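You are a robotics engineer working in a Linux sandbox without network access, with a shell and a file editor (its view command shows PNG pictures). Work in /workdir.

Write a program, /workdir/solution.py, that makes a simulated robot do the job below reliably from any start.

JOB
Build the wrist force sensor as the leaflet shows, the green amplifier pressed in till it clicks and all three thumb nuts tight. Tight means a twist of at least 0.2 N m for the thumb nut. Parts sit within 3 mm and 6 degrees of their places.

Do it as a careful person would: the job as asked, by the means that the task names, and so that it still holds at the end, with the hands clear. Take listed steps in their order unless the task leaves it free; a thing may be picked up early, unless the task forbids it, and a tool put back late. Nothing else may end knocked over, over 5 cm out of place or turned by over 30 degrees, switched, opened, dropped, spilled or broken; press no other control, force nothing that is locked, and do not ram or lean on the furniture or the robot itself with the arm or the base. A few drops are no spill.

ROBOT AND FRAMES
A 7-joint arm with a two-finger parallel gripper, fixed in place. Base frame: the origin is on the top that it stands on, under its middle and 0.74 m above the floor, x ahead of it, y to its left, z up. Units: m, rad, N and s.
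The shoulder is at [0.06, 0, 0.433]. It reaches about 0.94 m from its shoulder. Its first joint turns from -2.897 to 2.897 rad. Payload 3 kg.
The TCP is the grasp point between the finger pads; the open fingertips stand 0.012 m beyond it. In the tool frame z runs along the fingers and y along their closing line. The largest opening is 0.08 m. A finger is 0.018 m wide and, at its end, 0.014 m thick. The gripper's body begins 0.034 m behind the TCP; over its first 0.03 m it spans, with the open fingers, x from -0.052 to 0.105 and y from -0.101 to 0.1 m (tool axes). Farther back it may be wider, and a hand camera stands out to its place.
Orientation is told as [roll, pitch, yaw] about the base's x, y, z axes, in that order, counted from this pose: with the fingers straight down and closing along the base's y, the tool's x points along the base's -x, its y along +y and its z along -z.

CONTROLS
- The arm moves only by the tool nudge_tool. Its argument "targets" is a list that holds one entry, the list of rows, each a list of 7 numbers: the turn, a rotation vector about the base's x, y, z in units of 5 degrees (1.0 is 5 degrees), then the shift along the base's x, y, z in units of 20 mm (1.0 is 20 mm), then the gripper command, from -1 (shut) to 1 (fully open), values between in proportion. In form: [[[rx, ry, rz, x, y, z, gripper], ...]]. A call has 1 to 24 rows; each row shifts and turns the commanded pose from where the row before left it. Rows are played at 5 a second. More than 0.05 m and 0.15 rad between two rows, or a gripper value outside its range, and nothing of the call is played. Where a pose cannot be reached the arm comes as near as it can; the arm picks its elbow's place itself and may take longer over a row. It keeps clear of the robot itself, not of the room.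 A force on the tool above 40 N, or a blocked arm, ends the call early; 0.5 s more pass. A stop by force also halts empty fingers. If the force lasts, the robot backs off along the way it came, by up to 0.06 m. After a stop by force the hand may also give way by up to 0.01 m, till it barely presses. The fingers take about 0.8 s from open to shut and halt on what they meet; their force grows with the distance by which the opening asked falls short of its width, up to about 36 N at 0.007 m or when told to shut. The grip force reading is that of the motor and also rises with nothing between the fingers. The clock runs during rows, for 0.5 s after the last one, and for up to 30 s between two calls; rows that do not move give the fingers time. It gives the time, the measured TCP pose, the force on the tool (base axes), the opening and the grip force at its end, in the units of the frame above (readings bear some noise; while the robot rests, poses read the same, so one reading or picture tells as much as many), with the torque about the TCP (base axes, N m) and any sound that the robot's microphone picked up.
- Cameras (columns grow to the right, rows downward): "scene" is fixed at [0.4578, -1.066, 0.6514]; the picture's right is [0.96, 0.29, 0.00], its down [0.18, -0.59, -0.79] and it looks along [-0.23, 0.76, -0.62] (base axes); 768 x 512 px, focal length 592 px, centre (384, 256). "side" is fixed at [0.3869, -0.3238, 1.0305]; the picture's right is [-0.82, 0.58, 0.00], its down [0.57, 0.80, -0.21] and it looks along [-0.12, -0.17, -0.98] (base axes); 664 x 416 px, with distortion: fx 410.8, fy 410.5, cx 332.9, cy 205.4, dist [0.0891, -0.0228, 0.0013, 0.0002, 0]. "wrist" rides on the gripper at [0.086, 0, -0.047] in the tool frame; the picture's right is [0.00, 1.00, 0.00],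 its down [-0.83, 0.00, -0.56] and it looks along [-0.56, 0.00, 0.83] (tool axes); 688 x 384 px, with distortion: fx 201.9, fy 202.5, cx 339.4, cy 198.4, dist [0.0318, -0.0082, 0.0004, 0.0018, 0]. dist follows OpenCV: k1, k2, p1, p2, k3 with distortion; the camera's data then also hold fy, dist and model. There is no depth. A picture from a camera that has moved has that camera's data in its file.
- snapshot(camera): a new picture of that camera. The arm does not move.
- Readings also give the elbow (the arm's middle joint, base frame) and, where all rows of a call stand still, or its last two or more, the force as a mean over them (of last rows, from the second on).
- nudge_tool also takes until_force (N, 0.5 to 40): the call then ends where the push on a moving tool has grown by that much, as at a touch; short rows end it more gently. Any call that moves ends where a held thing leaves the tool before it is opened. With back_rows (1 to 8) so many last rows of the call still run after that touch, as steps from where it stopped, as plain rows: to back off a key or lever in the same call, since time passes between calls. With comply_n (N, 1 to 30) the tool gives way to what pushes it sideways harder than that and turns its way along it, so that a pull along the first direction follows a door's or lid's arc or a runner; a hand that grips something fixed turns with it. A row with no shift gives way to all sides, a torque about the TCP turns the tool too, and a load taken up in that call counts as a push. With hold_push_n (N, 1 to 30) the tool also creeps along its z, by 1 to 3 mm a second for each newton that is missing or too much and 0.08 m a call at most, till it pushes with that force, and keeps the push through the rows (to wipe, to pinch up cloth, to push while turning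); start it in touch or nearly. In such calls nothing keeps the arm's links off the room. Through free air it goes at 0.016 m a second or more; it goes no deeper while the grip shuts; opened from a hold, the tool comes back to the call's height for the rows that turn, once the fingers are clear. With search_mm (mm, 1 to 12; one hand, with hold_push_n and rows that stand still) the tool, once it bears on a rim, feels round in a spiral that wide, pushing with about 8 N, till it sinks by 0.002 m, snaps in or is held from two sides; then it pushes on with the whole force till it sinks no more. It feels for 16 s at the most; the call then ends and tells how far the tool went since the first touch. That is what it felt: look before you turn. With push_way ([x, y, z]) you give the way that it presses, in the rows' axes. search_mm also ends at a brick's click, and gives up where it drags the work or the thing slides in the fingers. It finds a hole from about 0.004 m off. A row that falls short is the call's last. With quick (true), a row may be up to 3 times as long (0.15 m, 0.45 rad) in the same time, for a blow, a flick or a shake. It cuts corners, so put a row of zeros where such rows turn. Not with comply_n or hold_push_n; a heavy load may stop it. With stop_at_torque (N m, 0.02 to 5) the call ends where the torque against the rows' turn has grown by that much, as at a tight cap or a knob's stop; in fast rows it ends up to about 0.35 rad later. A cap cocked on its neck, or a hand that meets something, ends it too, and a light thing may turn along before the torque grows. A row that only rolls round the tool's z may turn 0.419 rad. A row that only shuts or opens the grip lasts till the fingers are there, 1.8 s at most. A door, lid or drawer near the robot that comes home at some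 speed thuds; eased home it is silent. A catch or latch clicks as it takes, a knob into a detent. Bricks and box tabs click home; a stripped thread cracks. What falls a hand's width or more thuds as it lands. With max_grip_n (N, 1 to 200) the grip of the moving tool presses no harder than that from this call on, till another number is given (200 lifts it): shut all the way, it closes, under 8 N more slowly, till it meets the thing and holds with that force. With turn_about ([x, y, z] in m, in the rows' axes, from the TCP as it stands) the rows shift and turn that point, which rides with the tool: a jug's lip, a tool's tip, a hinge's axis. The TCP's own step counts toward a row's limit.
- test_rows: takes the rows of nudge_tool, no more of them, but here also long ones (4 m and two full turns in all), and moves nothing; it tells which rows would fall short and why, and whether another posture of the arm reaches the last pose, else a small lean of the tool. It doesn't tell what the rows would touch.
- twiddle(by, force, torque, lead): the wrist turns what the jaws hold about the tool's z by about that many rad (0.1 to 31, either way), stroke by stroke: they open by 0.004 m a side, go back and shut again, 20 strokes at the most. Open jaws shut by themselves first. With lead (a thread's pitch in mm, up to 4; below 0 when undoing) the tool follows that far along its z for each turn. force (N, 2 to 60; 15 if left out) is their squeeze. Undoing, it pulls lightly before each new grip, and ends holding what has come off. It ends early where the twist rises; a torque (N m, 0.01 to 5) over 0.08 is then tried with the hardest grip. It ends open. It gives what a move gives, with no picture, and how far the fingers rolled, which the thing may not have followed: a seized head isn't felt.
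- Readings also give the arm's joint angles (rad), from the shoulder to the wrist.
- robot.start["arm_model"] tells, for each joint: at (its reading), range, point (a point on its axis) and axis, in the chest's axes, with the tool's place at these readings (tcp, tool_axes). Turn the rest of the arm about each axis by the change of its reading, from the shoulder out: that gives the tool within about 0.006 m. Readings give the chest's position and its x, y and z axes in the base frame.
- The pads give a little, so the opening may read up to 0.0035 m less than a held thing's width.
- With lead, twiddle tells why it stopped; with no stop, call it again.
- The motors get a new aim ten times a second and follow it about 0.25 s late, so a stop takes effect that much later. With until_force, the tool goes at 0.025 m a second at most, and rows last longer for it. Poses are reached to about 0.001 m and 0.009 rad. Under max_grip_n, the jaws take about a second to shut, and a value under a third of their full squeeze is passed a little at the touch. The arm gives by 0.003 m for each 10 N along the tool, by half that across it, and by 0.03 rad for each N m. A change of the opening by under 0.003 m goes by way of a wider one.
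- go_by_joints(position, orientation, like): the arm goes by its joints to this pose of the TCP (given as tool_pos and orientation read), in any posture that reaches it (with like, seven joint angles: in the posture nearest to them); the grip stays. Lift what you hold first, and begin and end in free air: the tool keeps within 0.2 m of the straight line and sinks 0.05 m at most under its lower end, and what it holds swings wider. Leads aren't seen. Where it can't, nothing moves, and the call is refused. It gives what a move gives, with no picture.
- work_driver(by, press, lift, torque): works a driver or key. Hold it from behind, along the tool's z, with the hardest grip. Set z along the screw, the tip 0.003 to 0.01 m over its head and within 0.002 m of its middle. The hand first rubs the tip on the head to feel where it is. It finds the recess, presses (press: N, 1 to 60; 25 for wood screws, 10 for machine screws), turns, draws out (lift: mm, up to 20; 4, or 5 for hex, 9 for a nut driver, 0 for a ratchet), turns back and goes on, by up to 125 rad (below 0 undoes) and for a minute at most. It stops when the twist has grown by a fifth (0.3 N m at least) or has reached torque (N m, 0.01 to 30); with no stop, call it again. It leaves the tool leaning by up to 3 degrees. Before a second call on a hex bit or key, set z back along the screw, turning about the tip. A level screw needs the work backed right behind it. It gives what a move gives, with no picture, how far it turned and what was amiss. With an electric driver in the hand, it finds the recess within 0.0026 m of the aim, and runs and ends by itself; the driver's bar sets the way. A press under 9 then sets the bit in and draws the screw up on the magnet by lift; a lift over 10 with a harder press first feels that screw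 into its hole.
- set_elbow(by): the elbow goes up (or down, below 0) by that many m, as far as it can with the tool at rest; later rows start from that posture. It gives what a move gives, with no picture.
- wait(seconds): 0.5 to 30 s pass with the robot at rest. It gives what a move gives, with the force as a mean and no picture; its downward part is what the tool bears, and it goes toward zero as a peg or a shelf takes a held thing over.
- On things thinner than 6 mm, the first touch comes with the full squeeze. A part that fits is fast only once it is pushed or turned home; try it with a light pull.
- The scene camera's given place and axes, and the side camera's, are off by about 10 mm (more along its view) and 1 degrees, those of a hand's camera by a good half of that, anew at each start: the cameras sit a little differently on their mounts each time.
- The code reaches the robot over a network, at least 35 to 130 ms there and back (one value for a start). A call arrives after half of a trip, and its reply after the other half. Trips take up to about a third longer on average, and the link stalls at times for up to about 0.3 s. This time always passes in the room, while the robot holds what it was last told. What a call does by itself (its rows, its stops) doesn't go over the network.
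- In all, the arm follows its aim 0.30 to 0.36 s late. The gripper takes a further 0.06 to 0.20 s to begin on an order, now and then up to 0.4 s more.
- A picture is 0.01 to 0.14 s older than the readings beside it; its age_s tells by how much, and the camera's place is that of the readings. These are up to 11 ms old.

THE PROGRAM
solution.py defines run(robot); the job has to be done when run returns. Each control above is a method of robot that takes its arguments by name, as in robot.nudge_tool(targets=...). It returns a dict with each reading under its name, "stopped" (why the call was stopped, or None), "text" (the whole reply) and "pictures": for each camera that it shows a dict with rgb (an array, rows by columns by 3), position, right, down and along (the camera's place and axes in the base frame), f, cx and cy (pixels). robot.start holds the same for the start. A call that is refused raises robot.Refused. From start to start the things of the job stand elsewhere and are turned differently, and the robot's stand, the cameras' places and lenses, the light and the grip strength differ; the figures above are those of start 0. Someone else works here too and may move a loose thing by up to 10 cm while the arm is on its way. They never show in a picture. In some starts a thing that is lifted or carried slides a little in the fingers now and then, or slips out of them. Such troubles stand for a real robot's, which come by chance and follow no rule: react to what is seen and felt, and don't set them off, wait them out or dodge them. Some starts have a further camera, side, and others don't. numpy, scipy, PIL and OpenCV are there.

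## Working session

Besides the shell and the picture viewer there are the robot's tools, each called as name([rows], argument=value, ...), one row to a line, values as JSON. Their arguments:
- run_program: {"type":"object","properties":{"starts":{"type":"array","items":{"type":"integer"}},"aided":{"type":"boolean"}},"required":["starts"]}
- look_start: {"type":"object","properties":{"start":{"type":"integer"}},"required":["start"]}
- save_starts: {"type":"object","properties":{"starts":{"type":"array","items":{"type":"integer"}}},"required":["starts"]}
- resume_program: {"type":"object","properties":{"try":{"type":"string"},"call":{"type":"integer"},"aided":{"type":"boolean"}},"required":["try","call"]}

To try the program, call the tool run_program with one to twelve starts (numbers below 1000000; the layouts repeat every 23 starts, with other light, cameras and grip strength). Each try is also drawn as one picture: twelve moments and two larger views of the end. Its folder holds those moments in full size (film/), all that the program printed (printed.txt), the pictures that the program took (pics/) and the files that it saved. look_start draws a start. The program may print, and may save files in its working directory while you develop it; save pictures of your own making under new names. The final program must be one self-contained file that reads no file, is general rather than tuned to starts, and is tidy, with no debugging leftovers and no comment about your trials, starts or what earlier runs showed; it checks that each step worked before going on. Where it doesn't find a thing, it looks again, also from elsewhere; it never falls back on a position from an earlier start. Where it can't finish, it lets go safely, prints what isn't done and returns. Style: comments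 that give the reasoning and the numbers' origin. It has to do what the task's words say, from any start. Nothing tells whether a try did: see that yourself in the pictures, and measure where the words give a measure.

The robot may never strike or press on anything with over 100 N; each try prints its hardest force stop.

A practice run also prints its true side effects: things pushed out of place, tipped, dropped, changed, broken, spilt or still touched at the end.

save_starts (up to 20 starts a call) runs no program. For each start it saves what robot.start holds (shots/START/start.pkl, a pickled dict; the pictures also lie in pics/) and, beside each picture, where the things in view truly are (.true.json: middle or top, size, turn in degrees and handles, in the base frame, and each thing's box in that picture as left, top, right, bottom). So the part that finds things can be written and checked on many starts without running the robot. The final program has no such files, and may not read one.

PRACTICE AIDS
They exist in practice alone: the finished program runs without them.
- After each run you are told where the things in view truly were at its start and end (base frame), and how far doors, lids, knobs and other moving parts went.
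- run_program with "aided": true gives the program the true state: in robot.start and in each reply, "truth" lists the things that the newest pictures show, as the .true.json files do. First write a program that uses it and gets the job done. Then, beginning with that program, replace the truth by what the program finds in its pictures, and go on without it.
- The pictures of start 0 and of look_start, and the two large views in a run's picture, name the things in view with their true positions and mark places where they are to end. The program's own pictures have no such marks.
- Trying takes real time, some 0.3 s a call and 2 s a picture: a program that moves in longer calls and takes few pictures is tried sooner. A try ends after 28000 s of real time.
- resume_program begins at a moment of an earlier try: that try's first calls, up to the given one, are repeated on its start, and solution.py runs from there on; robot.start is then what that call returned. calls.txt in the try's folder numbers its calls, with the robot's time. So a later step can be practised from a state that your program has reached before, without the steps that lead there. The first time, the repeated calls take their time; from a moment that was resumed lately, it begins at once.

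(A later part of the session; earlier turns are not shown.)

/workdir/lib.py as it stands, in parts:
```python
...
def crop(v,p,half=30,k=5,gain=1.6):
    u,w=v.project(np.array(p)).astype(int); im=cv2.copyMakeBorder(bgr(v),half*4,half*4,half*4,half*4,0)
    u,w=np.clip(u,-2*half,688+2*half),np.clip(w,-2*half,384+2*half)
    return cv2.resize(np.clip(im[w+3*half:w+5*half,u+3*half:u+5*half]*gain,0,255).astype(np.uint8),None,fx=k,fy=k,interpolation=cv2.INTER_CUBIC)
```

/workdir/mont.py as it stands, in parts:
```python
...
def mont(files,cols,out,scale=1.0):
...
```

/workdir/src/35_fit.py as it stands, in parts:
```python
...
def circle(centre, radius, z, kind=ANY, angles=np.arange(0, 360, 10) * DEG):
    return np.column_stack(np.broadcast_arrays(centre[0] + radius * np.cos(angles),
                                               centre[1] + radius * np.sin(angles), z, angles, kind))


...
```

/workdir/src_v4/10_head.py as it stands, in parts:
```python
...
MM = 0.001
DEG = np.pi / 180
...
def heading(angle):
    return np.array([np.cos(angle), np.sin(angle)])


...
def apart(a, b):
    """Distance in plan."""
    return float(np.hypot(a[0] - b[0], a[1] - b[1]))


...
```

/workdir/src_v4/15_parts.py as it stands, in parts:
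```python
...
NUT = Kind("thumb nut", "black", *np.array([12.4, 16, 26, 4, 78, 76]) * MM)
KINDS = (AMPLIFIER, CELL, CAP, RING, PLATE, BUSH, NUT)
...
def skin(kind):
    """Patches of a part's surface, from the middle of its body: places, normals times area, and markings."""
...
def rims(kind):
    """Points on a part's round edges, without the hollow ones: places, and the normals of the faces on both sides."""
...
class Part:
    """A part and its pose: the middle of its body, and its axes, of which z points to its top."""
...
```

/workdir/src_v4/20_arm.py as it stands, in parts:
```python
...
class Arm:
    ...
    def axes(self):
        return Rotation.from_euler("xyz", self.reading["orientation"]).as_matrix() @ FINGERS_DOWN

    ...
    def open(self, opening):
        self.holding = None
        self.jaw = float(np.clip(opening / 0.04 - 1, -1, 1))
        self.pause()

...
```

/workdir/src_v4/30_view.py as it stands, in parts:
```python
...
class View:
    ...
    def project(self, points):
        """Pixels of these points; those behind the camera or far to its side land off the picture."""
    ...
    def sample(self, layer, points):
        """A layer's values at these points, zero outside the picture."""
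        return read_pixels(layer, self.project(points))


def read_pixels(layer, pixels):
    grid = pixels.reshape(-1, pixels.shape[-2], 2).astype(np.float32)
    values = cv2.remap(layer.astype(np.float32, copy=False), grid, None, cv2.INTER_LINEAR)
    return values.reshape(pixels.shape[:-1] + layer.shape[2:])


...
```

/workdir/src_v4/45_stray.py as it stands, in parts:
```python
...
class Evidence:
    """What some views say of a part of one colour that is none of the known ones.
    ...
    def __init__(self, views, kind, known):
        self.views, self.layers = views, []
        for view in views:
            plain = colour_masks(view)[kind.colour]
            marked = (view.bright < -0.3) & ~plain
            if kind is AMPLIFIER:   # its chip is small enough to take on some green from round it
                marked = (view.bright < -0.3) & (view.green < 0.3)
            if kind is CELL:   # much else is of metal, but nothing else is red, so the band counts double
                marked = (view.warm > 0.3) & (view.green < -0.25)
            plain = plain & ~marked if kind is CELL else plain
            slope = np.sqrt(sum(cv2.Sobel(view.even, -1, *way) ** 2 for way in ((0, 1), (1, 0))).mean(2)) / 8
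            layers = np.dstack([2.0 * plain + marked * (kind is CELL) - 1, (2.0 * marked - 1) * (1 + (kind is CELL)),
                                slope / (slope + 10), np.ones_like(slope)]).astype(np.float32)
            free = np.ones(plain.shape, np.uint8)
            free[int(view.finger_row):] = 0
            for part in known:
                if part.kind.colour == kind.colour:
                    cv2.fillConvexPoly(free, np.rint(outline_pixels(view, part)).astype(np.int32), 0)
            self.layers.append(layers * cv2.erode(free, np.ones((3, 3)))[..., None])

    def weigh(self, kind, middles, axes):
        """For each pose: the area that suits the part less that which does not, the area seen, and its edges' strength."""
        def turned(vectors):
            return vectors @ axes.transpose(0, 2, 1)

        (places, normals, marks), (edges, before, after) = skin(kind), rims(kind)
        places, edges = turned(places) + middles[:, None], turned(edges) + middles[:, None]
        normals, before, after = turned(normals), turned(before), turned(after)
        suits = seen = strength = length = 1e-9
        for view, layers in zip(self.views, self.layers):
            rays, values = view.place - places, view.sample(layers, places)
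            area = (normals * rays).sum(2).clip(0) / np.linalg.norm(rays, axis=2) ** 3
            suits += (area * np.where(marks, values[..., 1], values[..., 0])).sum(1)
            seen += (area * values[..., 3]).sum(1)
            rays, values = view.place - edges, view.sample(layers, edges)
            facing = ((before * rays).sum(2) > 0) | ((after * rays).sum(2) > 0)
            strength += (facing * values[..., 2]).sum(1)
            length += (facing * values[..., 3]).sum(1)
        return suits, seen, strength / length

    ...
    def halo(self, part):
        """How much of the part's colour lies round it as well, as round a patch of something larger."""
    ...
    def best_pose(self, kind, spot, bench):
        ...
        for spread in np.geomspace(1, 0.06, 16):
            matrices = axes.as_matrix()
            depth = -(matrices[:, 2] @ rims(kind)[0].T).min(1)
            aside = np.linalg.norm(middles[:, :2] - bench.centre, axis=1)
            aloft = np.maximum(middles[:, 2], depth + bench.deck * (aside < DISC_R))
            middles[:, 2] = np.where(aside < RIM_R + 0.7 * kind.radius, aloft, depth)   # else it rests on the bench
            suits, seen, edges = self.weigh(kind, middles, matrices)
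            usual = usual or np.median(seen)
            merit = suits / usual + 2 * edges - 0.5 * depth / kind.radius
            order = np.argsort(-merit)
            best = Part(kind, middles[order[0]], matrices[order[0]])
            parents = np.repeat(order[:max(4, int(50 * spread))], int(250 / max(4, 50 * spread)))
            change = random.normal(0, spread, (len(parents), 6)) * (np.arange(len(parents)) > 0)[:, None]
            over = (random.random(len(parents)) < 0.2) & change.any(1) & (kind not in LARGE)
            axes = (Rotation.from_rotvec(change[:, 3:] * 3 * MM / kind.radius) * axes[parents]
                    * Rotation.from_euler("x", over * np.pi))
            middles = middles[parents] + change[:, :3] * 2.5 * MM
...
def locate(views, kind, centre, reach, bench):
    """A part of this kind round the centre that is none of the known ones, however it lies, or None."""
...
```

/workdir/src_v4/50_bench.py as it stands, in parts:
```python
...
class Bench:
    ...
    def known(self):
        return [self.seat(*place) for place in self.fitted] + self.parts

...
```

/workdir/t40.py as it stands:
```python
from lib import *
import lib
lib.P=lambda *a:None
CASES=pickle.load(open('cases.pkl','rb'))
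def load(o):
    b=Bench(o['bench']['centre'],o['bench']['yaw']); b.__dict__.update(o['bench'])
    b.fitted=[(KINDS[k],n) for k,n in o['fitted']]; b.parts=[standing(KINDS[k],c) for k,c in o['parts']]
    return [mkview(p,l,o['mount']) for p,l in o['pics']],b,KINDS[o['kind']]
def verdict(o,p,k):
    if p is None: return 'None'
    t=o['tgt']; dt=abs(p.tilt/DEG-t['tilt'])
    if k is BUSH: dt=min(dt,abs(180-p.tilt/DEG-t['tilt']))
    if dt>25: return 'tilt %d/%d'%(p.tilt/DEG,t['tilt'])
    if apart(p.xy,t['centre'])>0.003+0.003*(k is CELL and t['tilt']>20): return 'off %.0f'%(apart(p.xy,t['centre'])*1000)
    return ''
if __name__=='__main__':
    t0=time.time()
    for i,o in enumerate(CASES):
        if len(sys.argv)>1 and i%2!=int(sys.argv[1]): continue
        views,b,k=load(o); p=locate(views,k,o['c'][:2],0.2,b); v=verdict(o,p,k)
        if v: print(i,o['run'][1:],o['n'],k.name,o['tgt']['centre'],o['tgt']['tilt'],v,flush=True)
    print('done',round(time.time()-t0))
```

View /workdir/v_nutmask.png

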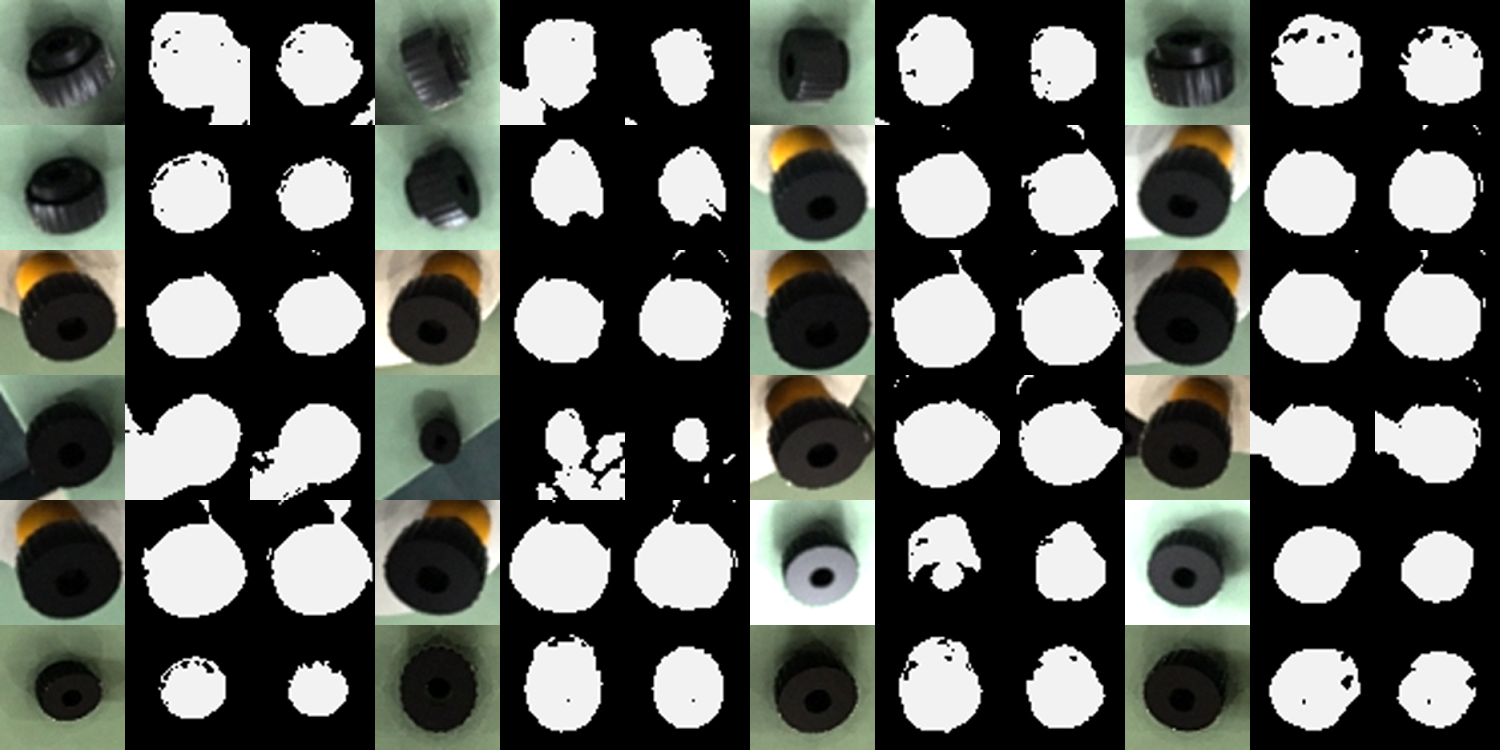

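```bash
cd /workdir && cat > t42.py <<'E'
from t40 import *
import lib
src=open('src/45_stray.py').read()
def variant(name):
    s=src
    def rep(a,b):
        nonlocal s
        assert s.count(a)==1,a
        s=s.replace(a,b)
    if 'm' in name:
        rep("            marked = (view.bright < -0.3) & ~plain\n","""            if kind is NUT: plain = ((view.bright < -1.6) & (view.green < 0.05) | (view.bright < -0.3) & (view.green < -0.1)) & (abs(view.warm) < 0.25)
            marked = (view.bright < -0.3) & ~plain
""")
    if 's' in name:
        rep("""            rays, values = view.place - edges, view.sample(layers, edges)
            facing = ((before * rays).sum(2) > 0) | ((after * rays).sum(2) > 0)
            strength += (facing * values[..., 2]).sum(1)
            length += (facing * values[..., 3]).sum(1)
""","""            pixels = view.project(edges)
            outermost = (heading(np.arange(0, 360, 15) * DEG).T @ pixels.transpose(0, 2, 1)).argmax(2)
            values = read_pixels(layers, np.take_along_axis(pixels, outermost[..., None], 1))
            strength += values[..., 2].sum(1)
            length += values[..., 3].sum(1)
""")
    if 'h' in name: rep("0.5 * depth","0.2 * depth")
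    if 'e' in name: rep("2 * edges","4 * edges")
    exec(s,lib.__dict__)
skip={26,28,29,30,35,55,59}
if __name__=='__main__':
  for name in sys.argv[2:]:
    variant(name); t0=time.time(); bad=[]
    for i,o in enumerate(CASES):
        if i in skip or (sys.argv[1]=='nut')!=(KINDS[o['kind']] is NUT): continue
        if sys.argv[1]=='nut' and o['tgt']['tilt']<20 and o['tgt']['centre'][2]<0.02 and i%3!=2: continue
        views,b,k=load(o); p=lib.locate(views,k,o['c'][:2],0.2,b); v=verdict(o,p,k)
        if v: bad.append(f'{i}:{v}')
    print(name,len(bad),bad,round(time.time()-t0),flush=True)
E
export OMP_NUM_THREADS=1; (python t42.py nut m ms > e0.txt & python t42.py nut s mse > e1.txt; wait); cat e0.txt e1.txt
```

```text
m 12 ['18:tilt 87/0', '20:tilt 82/0', '22:tilt 67/0', '23:tilt 179/0', '42:tilt 74/0', '43:tilt 74/0', '44:tilt 79/0', '45:tilt 67/0', '46:tilt 84/0', '47:tilt 60/0', '48:tilt 82/0', '74:off 269'] 245
ms 25 ['11:tilt 33/0', '18:tilt 90/0', '19:tilt 178/0', '20:off 221', '21:tilt 179/0', '22:tilt 178/0', '23:tilt 179/0', '24:tilt 178/0', '27:tilt 179/0', '31:tilt 41/0', '32:tilt 178/0', '36:tilt 179/0', '42:tilt 41/0', '43:tilt 80/0', '44:tilt 179/0', '45:tilt 179/0', '46:tilt 178/0', '47:tilt 47/0', '48:tilt 77/0', '49:tilt 179/0', '51:tilt 179/0', '52:tilt 179/0', '53:tilt 178/0', '74:off 270', '80:tilt 166/0'] 231
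s 26 ['11:tilt 32/0', '18:tilt 86/0', '19:tilt 178/0', '20:tilt 179/0', '21:tilt 179/0', '22:tilt 179/0', '27:tilt 45/0', '31:tilt 178/0', '32:tilt 179/0', '34:tilt 178/0', '36:tilt 179/0', '42:tilt 37/0', '43:tilt 179/0', '44:tilt 179/0', '45:tilt 179/0', '46:tilt 86/0', '47:tilt 76/0', '48:tilt 110/0', '49:tilt 45/0', '51:tilt 85/0', '52:tilt 179/0', '53:tilt 178/0', '74:tilt 0/90', '76:tilt 1/90', '77:tilt 3/90', '78:tilt 1/90'] 232
mse 21 ['11:tilt 178/0', '18:tilt 179/0', '19:tilt 178/0', '20:tilt 170/0', '21:tilt 179/0', '22:tilt 179/0', '23:tilt 142/0', '24:tilt 177/0', '27:tilt 179/0', '32:tilt 179/0', '36:tilt 179/0', '42:tilt 175/0', '43:tilt 47/0', '44:tilt 92/0', '45:tilt 179/0', '46:tilt 88/0', '47:tilt 163/0', '48:tilt 179/0', '51:tilt 178/0', '52:tilt 178/0', '53:tilt 179/0'] 231
```

```bash
cd /workdir && cat > t43.py <<'E'
from t42 import *
variant(sys.argv[1])
ims=[]
for i in map(int,sys.argv[2:]):
    o=CASES[i]; views,b,k=load(o); p=lib.locate(views,k,o['c'][:2],0.2,b)
    ev=lib.Evidence(views,k,b.known()); t=o['tgt']
    tp=lib.Part(k,np.array(t['centre']),np.eye(3))
    def terms(p):
        s,seen,e=ev.weigh(k,p.middle[None],p.axes[None]); return 'suits %.3f seen %.3f edge %.2f halo %.2f'%(s[0],seen[0],e[0],ev.halo(p))
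    print(i,len(views),'z %.3f'%o['c'][2],'truth',terms(tp),'| found',np.round((p.middle-tp.middle)*1000,1),round(p.tilt/DEG),terms(p))
    for v in views:
        keep=v.rgb.copy(); half=40; K=4
        im=crop(v,t['centre'],half=half,k=K,gain=2.0); u=v.project(np.array(t['centre'])).astype(int)
        for q,col in ((tp,(0,255,0)),(p,(0,0,255))):
            for px in v.project(q.middle+rims(k)[0]@q.axes.T): cv2.circle(im,tuple(((px-u+half+0.5)*K).astype(int).tolist()),2,col,-1)
        ims.append(im)
    ims+= [np.zeros_like(ims[0])]*(4-len(views))
mont(ims,4,'v_pose.png',0.8)
E
python t43.py m 43 47 18 22
```

```text
43 4 z 0.145 truth suits 64142.130 seen 112333.074 edge 0.57 halo 0.00 | found [-2.3 -1.9  0.6] 75 suits 76235.253 seen 96370.648 edge 0.51 halo 0.02
47 4 z 0.145 truth suits 61857.817 seen 99246.639 edge 0.60 halo 0.00 | found [-3.  -1.2  0.1] 61 suits 70541.142 seen 87042.468 edge 0.50 halo 0.03
18 4 z 0.145 truth suits 99462.898 seen 130691.830 edge 0.53 halo 0.14 | found [-0.5 -0.8  1.5] 87 suits 106423.741 seen 126162.742 edge 0.50 halo 0.12
22 4 z 0.145 truth suits 79895.824 seen 130816.628 edge 0.54 halo 0.03 | found [-2.7  2.6 -0.4] 68 suits 89360.072 seen 110186.674 edge 0.49 halo 0.05
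```

View /workdir/v_pose.png

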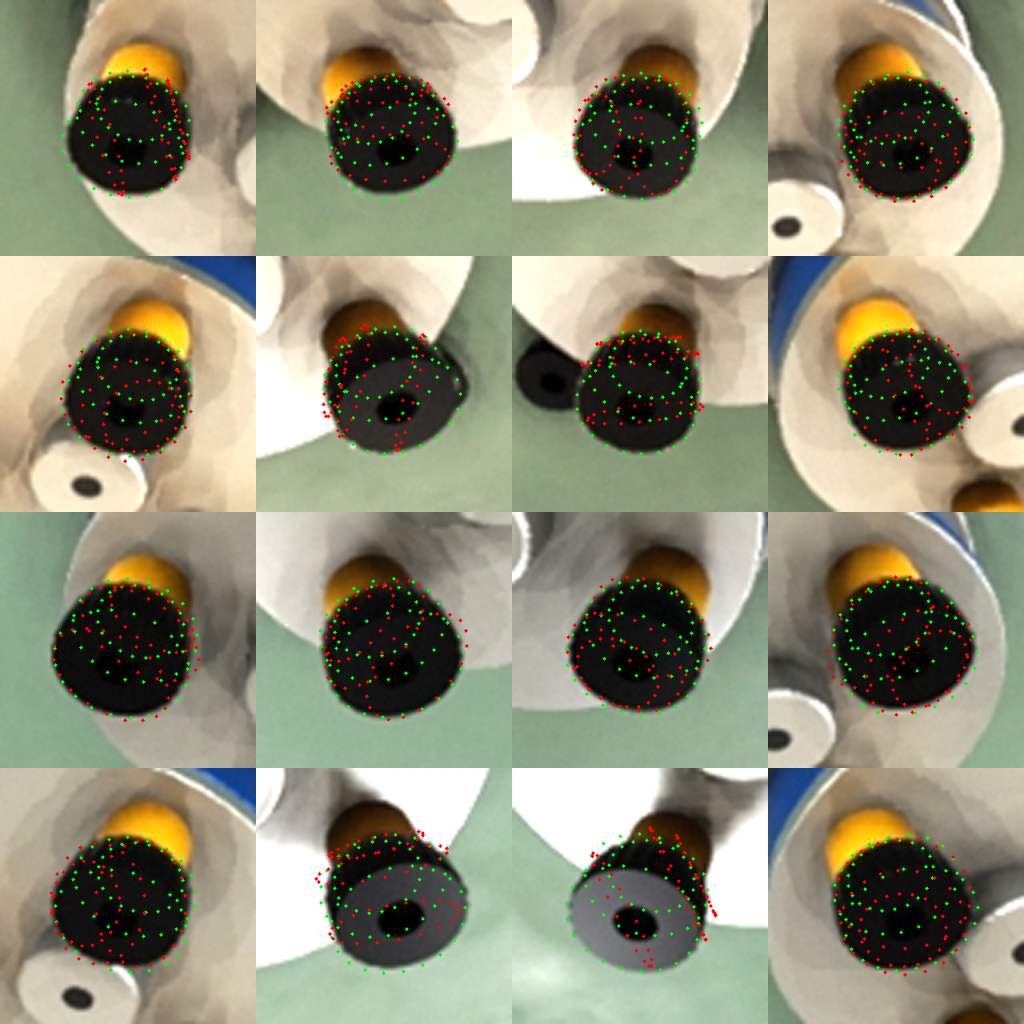

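```bash
cd /workdir && cat > t44.py <<'E'
from t42 import *
variant('m')
o=CASES[43]; views,b,k=load(o); ev=lib.Evidence(views,k,b.known()); t=o['tgt']
pl,nr,mk=skin(k); pl=pl+t['centre']; ims=[]
for v,L in zip(views,ev.layers):
    rays=v.place-pl; area=(nr*rays).sum(1).clip(0)/np.linalg.norm(rays,axis=1)**3; val=v.sample(L,pl)
    print((area*val[:,0]).reshape(-1,20).sum(1).round(), area.reshape(-1,20).sum(1).round())
    v.rgb=np.dstack([(L[...,0]+1)*60]*3); ims.append(crop(v,t['centre'],half=40,k=4,gain=2.0))
    u=v.project(np.array(t['centre'])).astype(int)
    for px,a in zip(v.project(pl),area):
        if a>0: cv2.circle(ims[-1],tuple(((px-u+40+0.5)*4).astype(int).tolist()),2,(0,0,255),-1)
mont(ims,4,'v_pose.png',1)
E
python t44.py
```

```text
[    0.     0.     0.  -570.     0. -1789.  1217.  2490.  4447.  5629.
  3627.  1209.] [   0.    0.    0. 1678.    0. 2425. 2602. 2793. 8464. 6046. 3627. 1209.]
[   0.    0.    0.  631.    0. -868. 1982. 2282.  834. 5344. 3225. 1075.] [   0.    0.    0. 1680.    0. 2438. 2603. 2781. 7530. 5376. 3225. 1075.]
[    0.     0.     0.  -526.     0. -1888.   944.  2448.  3314.  6126.
  3676.  1225.] [   0.    0.    0. 1688.    0. 2440. 2619. 2813. 8576. 6126. 3676. 1225.]
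[    0.     0.     0. -1391.     0. -2145.  1021.  2773.  7688.  5618.
  3370.  1123.] [   0.    0.    0. 1703.    0. 2469. 2641. 2826. 7868. 5618. 3370. 1123.]
```

View /workdir/v_pose.png

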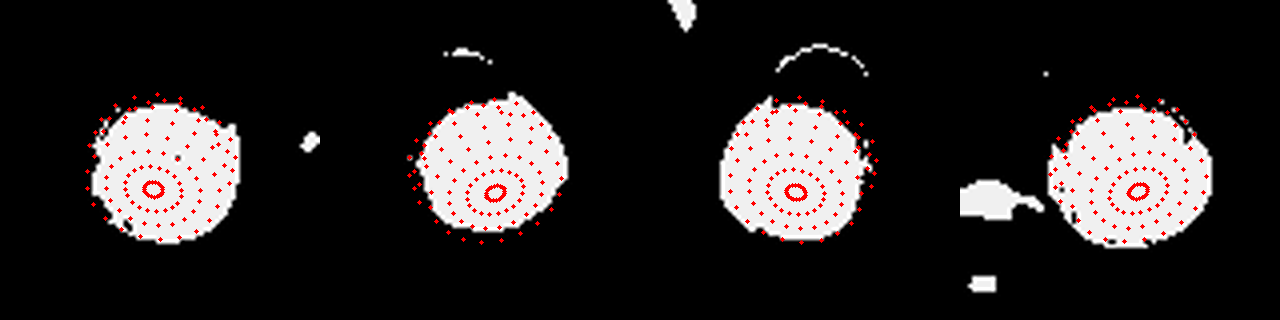

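```bash
cd /workdir && cat > t45.py <<'E'
from t42 import *
variant(sys.argv[1]); lib.P=lambda *a:print('  ',*[x[1:] for x in a[2]])
for i in map(int,sys.argv[2:]):
    o=CASES[i]; views,b,k=load(o); print(i,o['run'],o['tgt']['centre'],o['tgt']['tilt'],np.round(o['c'],3)); p=lib.locate(views,k,o['c'][:2],0.2,b)
E
export OMP_NUM_THREADS=1; (python t45.py m 74 75 76 77 78 79 7 > e0.txt & python t45.py m 20 80 81 60 61 8 9 > e1.txt; wait); cat e0.txt e1.txt
```

```text
74 026_start88 [0.364, 0.134, 0.013] 90 [0.379 0.145 0.105]
   ([365.1, 135.3, 9.1], 8, 0.62) ([366.4, 147.1, 12.6], 90, -0.14) ([553.2, -57.5, 14.2], 105, 0.65) ([387.2, 232.6, 65.8], 89, -0.72)
75 026_start88 [0.369, 0.123, 0.013] 90 [0.383 0.145 0.105]
   ([369.1, 123.1, 12.6], 91, 0.64) ([389.5, 175.5, 12.9], 90, -0.62) ([499.1, -25.3, 11.7], 35, -0.98) ([402.1, 226.9, 63.0], 13, -0.66)
76 026_start88 [0.375, 0.123, 0.013] 90 [0.409 0.131 0.105]
   ([375.0, 123.3, 12.7], 91, 0.73) ([389.8, 231.6, 61.3], 2, -0.32) ([354.2, 275.7, 12.1], 49, -0.53) ([388.7, 174.3, 12.9], 93, -0.64)
77 026_start88 [0.377, 0.125, 0.013] 90 [0.392 0.132 0.106]
   ([377.2, 125.2, 12.6], 91, 0.72) ([370.4, 283.9, 67.6], 0, -1.0) ([386.7, 174.2, 12.9], 92, -0.67) ([390.6, 231.7, 61.1], 180, -0.5)
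78 026_start88 [0.378, 0.123, 0.013] 90 [0.393 0.132 0.105]
   ([377.5, 123.4, 12.5], 90, 0.71) ([370.8, 280.6, 72.6], 180, -1.0) ([388.4, 174.3, 12.9], 92, -0.68) ([403.2, 249.7, 61.4], 3, -0.61)
79 026_start88 [0.235, 0.334, 0.013] 90 [0.237 0.335 0.105]
   ([234.6, 333.7, 12.5], 90, 0.48) ([132.6, 435.3, 12.0], 47, -0.03) ([286.0, 474.8, 12.2], 50, -0.06) ([389.0, 246.1, 62.1], 7, 0.16)
7 017_start13 [0.336, -0.512, 0.013] 90 [ 0.34  -0.515  0.105]
   ([336.5, -511.4, 12.5], 90, 0.57) ([484.0, -355.5, 11.8], 39, 0.44) ([508.6, -474.3, 14.0], 142, -0.29) ([493.3, -525.3, 12.0], 46, 0.21)
20 017_start3 [0.425, -0.238, 0.008] 0 [ 0.425 -0.237  0.182]
   ([426.1, -238.9, 11.0], 24, 0.74) ([279.3, -396.9, 75.4], 82, 0.84) ([277.4, -402.3, 70.8], 91, 0.83) ([547.2, -282.7, 12.1], 49, 0.08)
80 026_start88 [0.238, 0.336, 0.008] 0 [0.238 0.333 0.105]
   ([237.8, 337.5, 8.0], 0, 0.62) ([382.6, 235.9, 62.1], 7, -0.21) ([431.9, 192.7, 61.6], 0, -1.0) ([268.2, 442.3, 13.1], 95, -0.74)
81 026_start88 [0.171, 0.265, 0.008] 0 [0.192 0.322 0.105]
   ([171.0, 265.2, 8.0], 0, 0.65) ([239.6, 444.3, 12.1], 49, -0.2) ([39.5, 138.1, 10.2], 16, 0.53) ([376.5, 223.4, 67.7], 153, -0.29)
60 025_start49 [0.335, -0.312, 0.008] 0 [ 0.332 -0.377  0.145]
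   ([334.6, -311.9, 8.0], 0, 0.72) ([477.9, -372.3, 12.1], 49, -0.5) ([527.6, -326.4, 8.5], 178, -0.19) ([504.6, -230.5, 12.1], 50, 0.23)
61 025_start49 [0.335, -0.312, 0.008] 0 [ 0.335 -0.311  0.106]
   ([334.9, -312.1, 8.0], 0, 0.63) ([494.6, -198.1, 11.9], 42, -0.45) ([437.0, -198.4, 12.8], 85, -0.17) ([234.0, -338.4, 15.9], 84, -0.63)
8 017_start13 [0.343, -0.513, 0.013] 90 [ 0.34  -0.515  0.105]
   ([343.3, -512.1, 12.7], 88, 0.59) ([439.3, -365.2, 14.2], 105, -0.49) ([202.9, -344.1, 75.1], 0, -1.0) ([521.7, -434.8, 12.0], 44, -0.16)
9 017_start13 [0.341, -0.512, 0.013] 90 [ 0.339 -0.515  0.105]
   ([341.8, -511.4, 12.6], 88, 0.62) ([437.6, -362.8, 12.8], 85, -0.62) ([520.1, -434.7, 12.0], 45, -0.19) ([200.0, -351.5, 76.6], 0, -1.0)
```

```bash
cd /workdir && cat > t46.py <<'E'
from t40 import *
import lib
src=open('src/45_stray.py').read()
def variant(name):
    s=src
    def rep(a,b):
        nonlocal s
        assert s.count(a)==1,a
        s=s.replace(a,b)
    core="((view.bright < -1.6) & (view.green < 0.05) | (view.bright < -0.3) & (view.green < -0.1)) & (abs(view.warm) < 0.25)"
    if 'c' in name: core="plain & ((view.bright < -1.6) | (view.green < -0.1))"
    e={'d':f"cv2.dilate(({core}).astype(np.uint8),np.ones((3,3)))>0",'l':f"plain & (cv2.dilate(({core}).astype(np.uint8),np.ones((3,3)))>0)",'p':f"cv2.dilate(({core}).astype(np.uint8),cv2.getStructuringElement(cv2.MORPH_CROSS,(3,3)))>0",'o':'plain'}[name[0]]
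    rep("            marked = (view.bright < -0.3) & ~plain\n",f"            if kind is NUT: plain = {e}\n            marked = (view.bright < -0.3) & ~plain\n")
    if 'h' in name: rep("0.5 * depth","0.25 * depth")
    if 'e' in name: rep("2 * edges","3 * edges")
    exec(s,lib.__dict__)
skip={26,28,29,30,35,55,59,20}
if __name__=='__main__':
  for name in sys.argv[1:]:
    variant(name); t0=time.time(); bad=[]; true=[]; false=[]; stud=0
    for i,o in enumerate(CASES):
        if i in skip or KINDS[o['kind']] is not NUT: continue
        t=o['tgt']
        if t['centre'][2]>0.07 and i%3: continue
        got=[]; lib.P=lambda *a:got.extend(a[2])
        views,b,k=load(o); p=lib.locate(views,k,o['c'][:2],0.2,b); v=verdict(o,p,k)
        if t['centre'][2]>0.07 and p is not None and apart(p.xy,t['centre'])<0.005: stud+=bool(v); v=''
        if v: bad.append(f'{i}:{v}')
        true.append(max([g[3] for g in got if apart(np.array(g[1])/1000,t['centre'])<0.008],default=0)); false.append(max([g[3] for g in got if apart(np.array(g[1])/1000,t['centre'])>0.02],default=0))
    print(name,len(true),bad,'stud tilts',stud,'true',np.sort(true)[:5],np.median(true),'false',np.sort(false)[-5:],round(time.time()-t0),flush=True)
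E
export OMP_NUM_THREADS=1; (python t46.py d lc o > e0.txt & python t46.py p pch dch > e1.txt; wait); cat e0.txt e1.txt
```

```text
d 30 ['74:tilt 1/90', '78:tilt 5/90'] stud tilts 0 true [0.73 0.74 0.74 0.76 0.76] 0.9 false [0.4  0.49 0.74 0.83 0.91] 171
lc 30 ['33:off 134', '74:tilt 1/90', '78:tilt 6/90'] stud tilts 4 true [0.49 0.52 0.68 0.71 0.72] 0.815 false [0.43 0.49 0.61 0.9  0.95] 153
o 30 ['7:tilt 13/90', '74:tilt 2/90', '76:tilt 2/90', '77:tilt 2/90', '78:tilt 5/90'] stud tilts 3 true [0.49 0.52 0.68 0.68 0.72] 0.815 false [0.44 0.45 0.52 0.57 0.61] 160
p 30 ['7:tilt 16/90', '23:off 205', '33:off 134', '74:tilt 9/90'] stud tilts 3 true [0.67 0.68 0.71 0.71 0.73] 0.845 false [0.42 0.48 0.8  0.89 0.92] 172
pch 30 ['23:tilt 67/0', '33:off 134', '74:tilt 14/90'] stud tilts 5 true [0.63 0.64 0.7  0.71 0.74] 0.835 false [0.41 0.49 0.75 0.93 0.98] 154
dch 30 ['33:off 134', '74:tilt 10/90'] stud tilts 2 true [0.68 0.71 0.79 0.79 0.79] 0.89 false [0.41 0.48 0.8  0.9  1.  ] 157
```

```bash
cd /workdir && cat > t47.py <<'E'
from t46 import *
variant('d')
def best(ev,k,xy,mode,we=2):
    rng=np.random.default_rng(0); n=600
    z={0:0.008,90:0.0126,180:0.008}[mode]
    P_=np.c_[xy+rng.normal(0,1.5*MM,(n,2)),rng.uniform(0,2*np.pi,n)]
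    usual=None
    for sp in np.geomspace(1,0.08,8):
        ax=Rotation.from_euler('xz',np.c_[np.full(len(P_),mode*DEG),P_[:,2]]).as_matrix()
        s,seen,e=ev.weigh(k,np.c_[P_[:,:2],np.full(len(P_),z)],ax)
        usual=ev.usual; m=s/usual+we*e; o=np.argsort(-m)
        r=(s[o[0]]/usual,s[o[0]]/seen[o[0]],e[o[0]])
        P_=np.repeat(P_[o[:20]],12,0); P_[1:]+=rng.normal(0,sp,(len(P_)-1,3))*(1*MM,1*MM,0.2)
    return np.array(r)
for i,o in enumerate(CASES):
    t=o['tgt']
    if i in skip or KINDS[o['kind']] is not NUT or t['centre'][2]>0.02: continue
    views,b,k=load(o); ev=lib.Evidence(views,k,b.known())
    ev.usual=np.median(ev.weigh(k,np.tile(t['centre'],(100,1)),Rotation.random(100,random_state=0).as_matrix())[1])
    R={m:best(ev,k,np.array(t['centre'][:2]),m) for m in (0,90,180)}
    print(i,len(views),'z%.2f'%o['c'][2],t['tilt'],*['| %d: %.2f %.2f %.3f'%(m,*R[m]) for m in R])
E
python t47.py
```

```text
3 4 z0.11 180 | 0: 0.77 0.67 0.413 | 90: 0.62 0.56 0.399 | 180: 1.04 0.92 0.544
4 4 z0.11 180 | 0: 0.72 0.66 0.417 | 90: 0.67 0.71 0.377 | 180: 0.99 0.92 0.506
5 4 z0.11 180 | 0: 0.73 0.63 0.386 | 90: 0.58 0.53 0.394 | 180: 1.00 0.88 0.521
6 4 z0.10 90 | 0: 0.55 0.50 0.453 | 90: 0.79 0.90 0.558 | 180: 0.51 0.48 0.420
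7 4 z0.10 90 | 0: 0.76 0.69 0.491 | 90: 0.94 0.90 0.587 | 180: 0.70 0.65 0.396
8 4 z0.11 90 | 0: 0.56 0.51 0.445 | 90: 0.76 0.88 0.560 | 180: 0.50 0.46 0.422
9 4 z0.11 90 | 0: 0.55 0.50 0.447 | 90: 0.79 0.90 0.566 | 180: 0.52 0.48 0.430
10 4 z0.10 0 | 0: 1.04 0.91 0.553 | 90: 0.88 0.79 0.427 | 180: 0.93 0.83 0.385
23 4 z0.18 0 | 0: 1.05 0.97 0.515 | 90: 0.97 0.93 0.455 | 180: 1.00 0.94 0.398
25 4 z0.15 0 | 0: 1.06 0.95 0.543 | 90: 1.05 0.97 0.423 | 180: 0.91 0.82 0.398
33 4 z0.11 0 | 0: 1.11 0.96 0.517 | 90: 0.98 0.89 0.390 | 180: 0.97 0.85 0.353
60 4 z0.14 0 | 0: 1.03 0.97 0.554 | 90: 0.83 0.90 0.450 | 180: 0.95 0.92 0.362
61 4 z0.11 0 | 0: 1.08 0.94 0.554 | 90: 0.95 0.85 0.406 | 180: 0.96 0.85 0.371
74 4 z0.10 90 | 0: 0.93 0.85 0.452 | 90: 0.94 0.95 0.523 | 180: 0.78 0.72 0.388
75 4 z0.10 90 | 0: 0.68 0.62 0.435 | 90: 0.85 0.90 0.579 | 180: 0.61 0.56 0.403
76 4 z0.11 90 | 0: 0.77 0.71 0.466 | 90: 0.88 0.94 0.568 | 180: 0.66 0.62 0.382
77 4 z0.11 90 | 0: 0.68 0.62 0.450 | 90: 0.82 0.89 0.541 | 180: 0.59 0.55 0.397
78 4 z0.10 90 | 0: 0.83 0.76 0.470 | 90: 0.91 0.93 0.556 | 180: 0.72 0.67 0.411
79 4 z0.11 90 | 0: 0.47 0.43 0.485 | 90: 0.68 0.79 0.609 | 180: 0.43 0.40 0.464
80 4 z0.10 0 | 0: 1.03 0.91 0.585 | 90: 0.89 0.82 0.458 | 180: 0.93 0.83 0.403
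81 4 z0.11 0 | 0: 1.04 0.92 0.576 | 90: 0.91 0.87 0.440 | 180: 0.89 0.81 0.385
```

```bash
cd /workdir && python - <<'E'
p='src/45_stray.py'; s=open(p).read()
def rep(a,b):
    global s
    assert s.count(a)==1,a
    s=s.replace(a,b)
rep("            marked = (view.bright < -0.3) & ~plain\n","""            if kind is NUT:   # a shadow is dark as well, so only the blackest counts, and the pixel that blur takes off
                core = (view.bright < -1.6) & (view.green < 0.05) | (view.bright < -0.3) & (view.green < -0.1)
                plain = cv2.dilate((core & (abs(view.warm) < 0.25)).astype(np.uint8), np.ones((3, 3))) > 0
            marked = (view.bright < -0.3) & ~plain
""")
rep("suits / usual + 2 * edges - 0.5 * depth / kind.radius","suits / usual + 4 * edges - 0.4 * depth / kind.radius")
open(p,'w').write(s)
E
export OMP_NUM_THREADS=1; (python t40.py 0 > e0.txt & python t40.py 1 > e1.txt; wait); cat e0.txt e1.txt
```

```text
28 17_start3 1109 thumb nut [0.353, -0.506, 0.008] 0 off 133
42 20_start14 471 thumb nut [0.277, -0.395, 0.076] 0 tilt 83/0
done 188
55 20_start19 193 load cap [0.051, 0.395, 0.006] 0 None
59 25_start49 180 load cap [0.332, -0.036, 0.006] 0 None
done 195
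```

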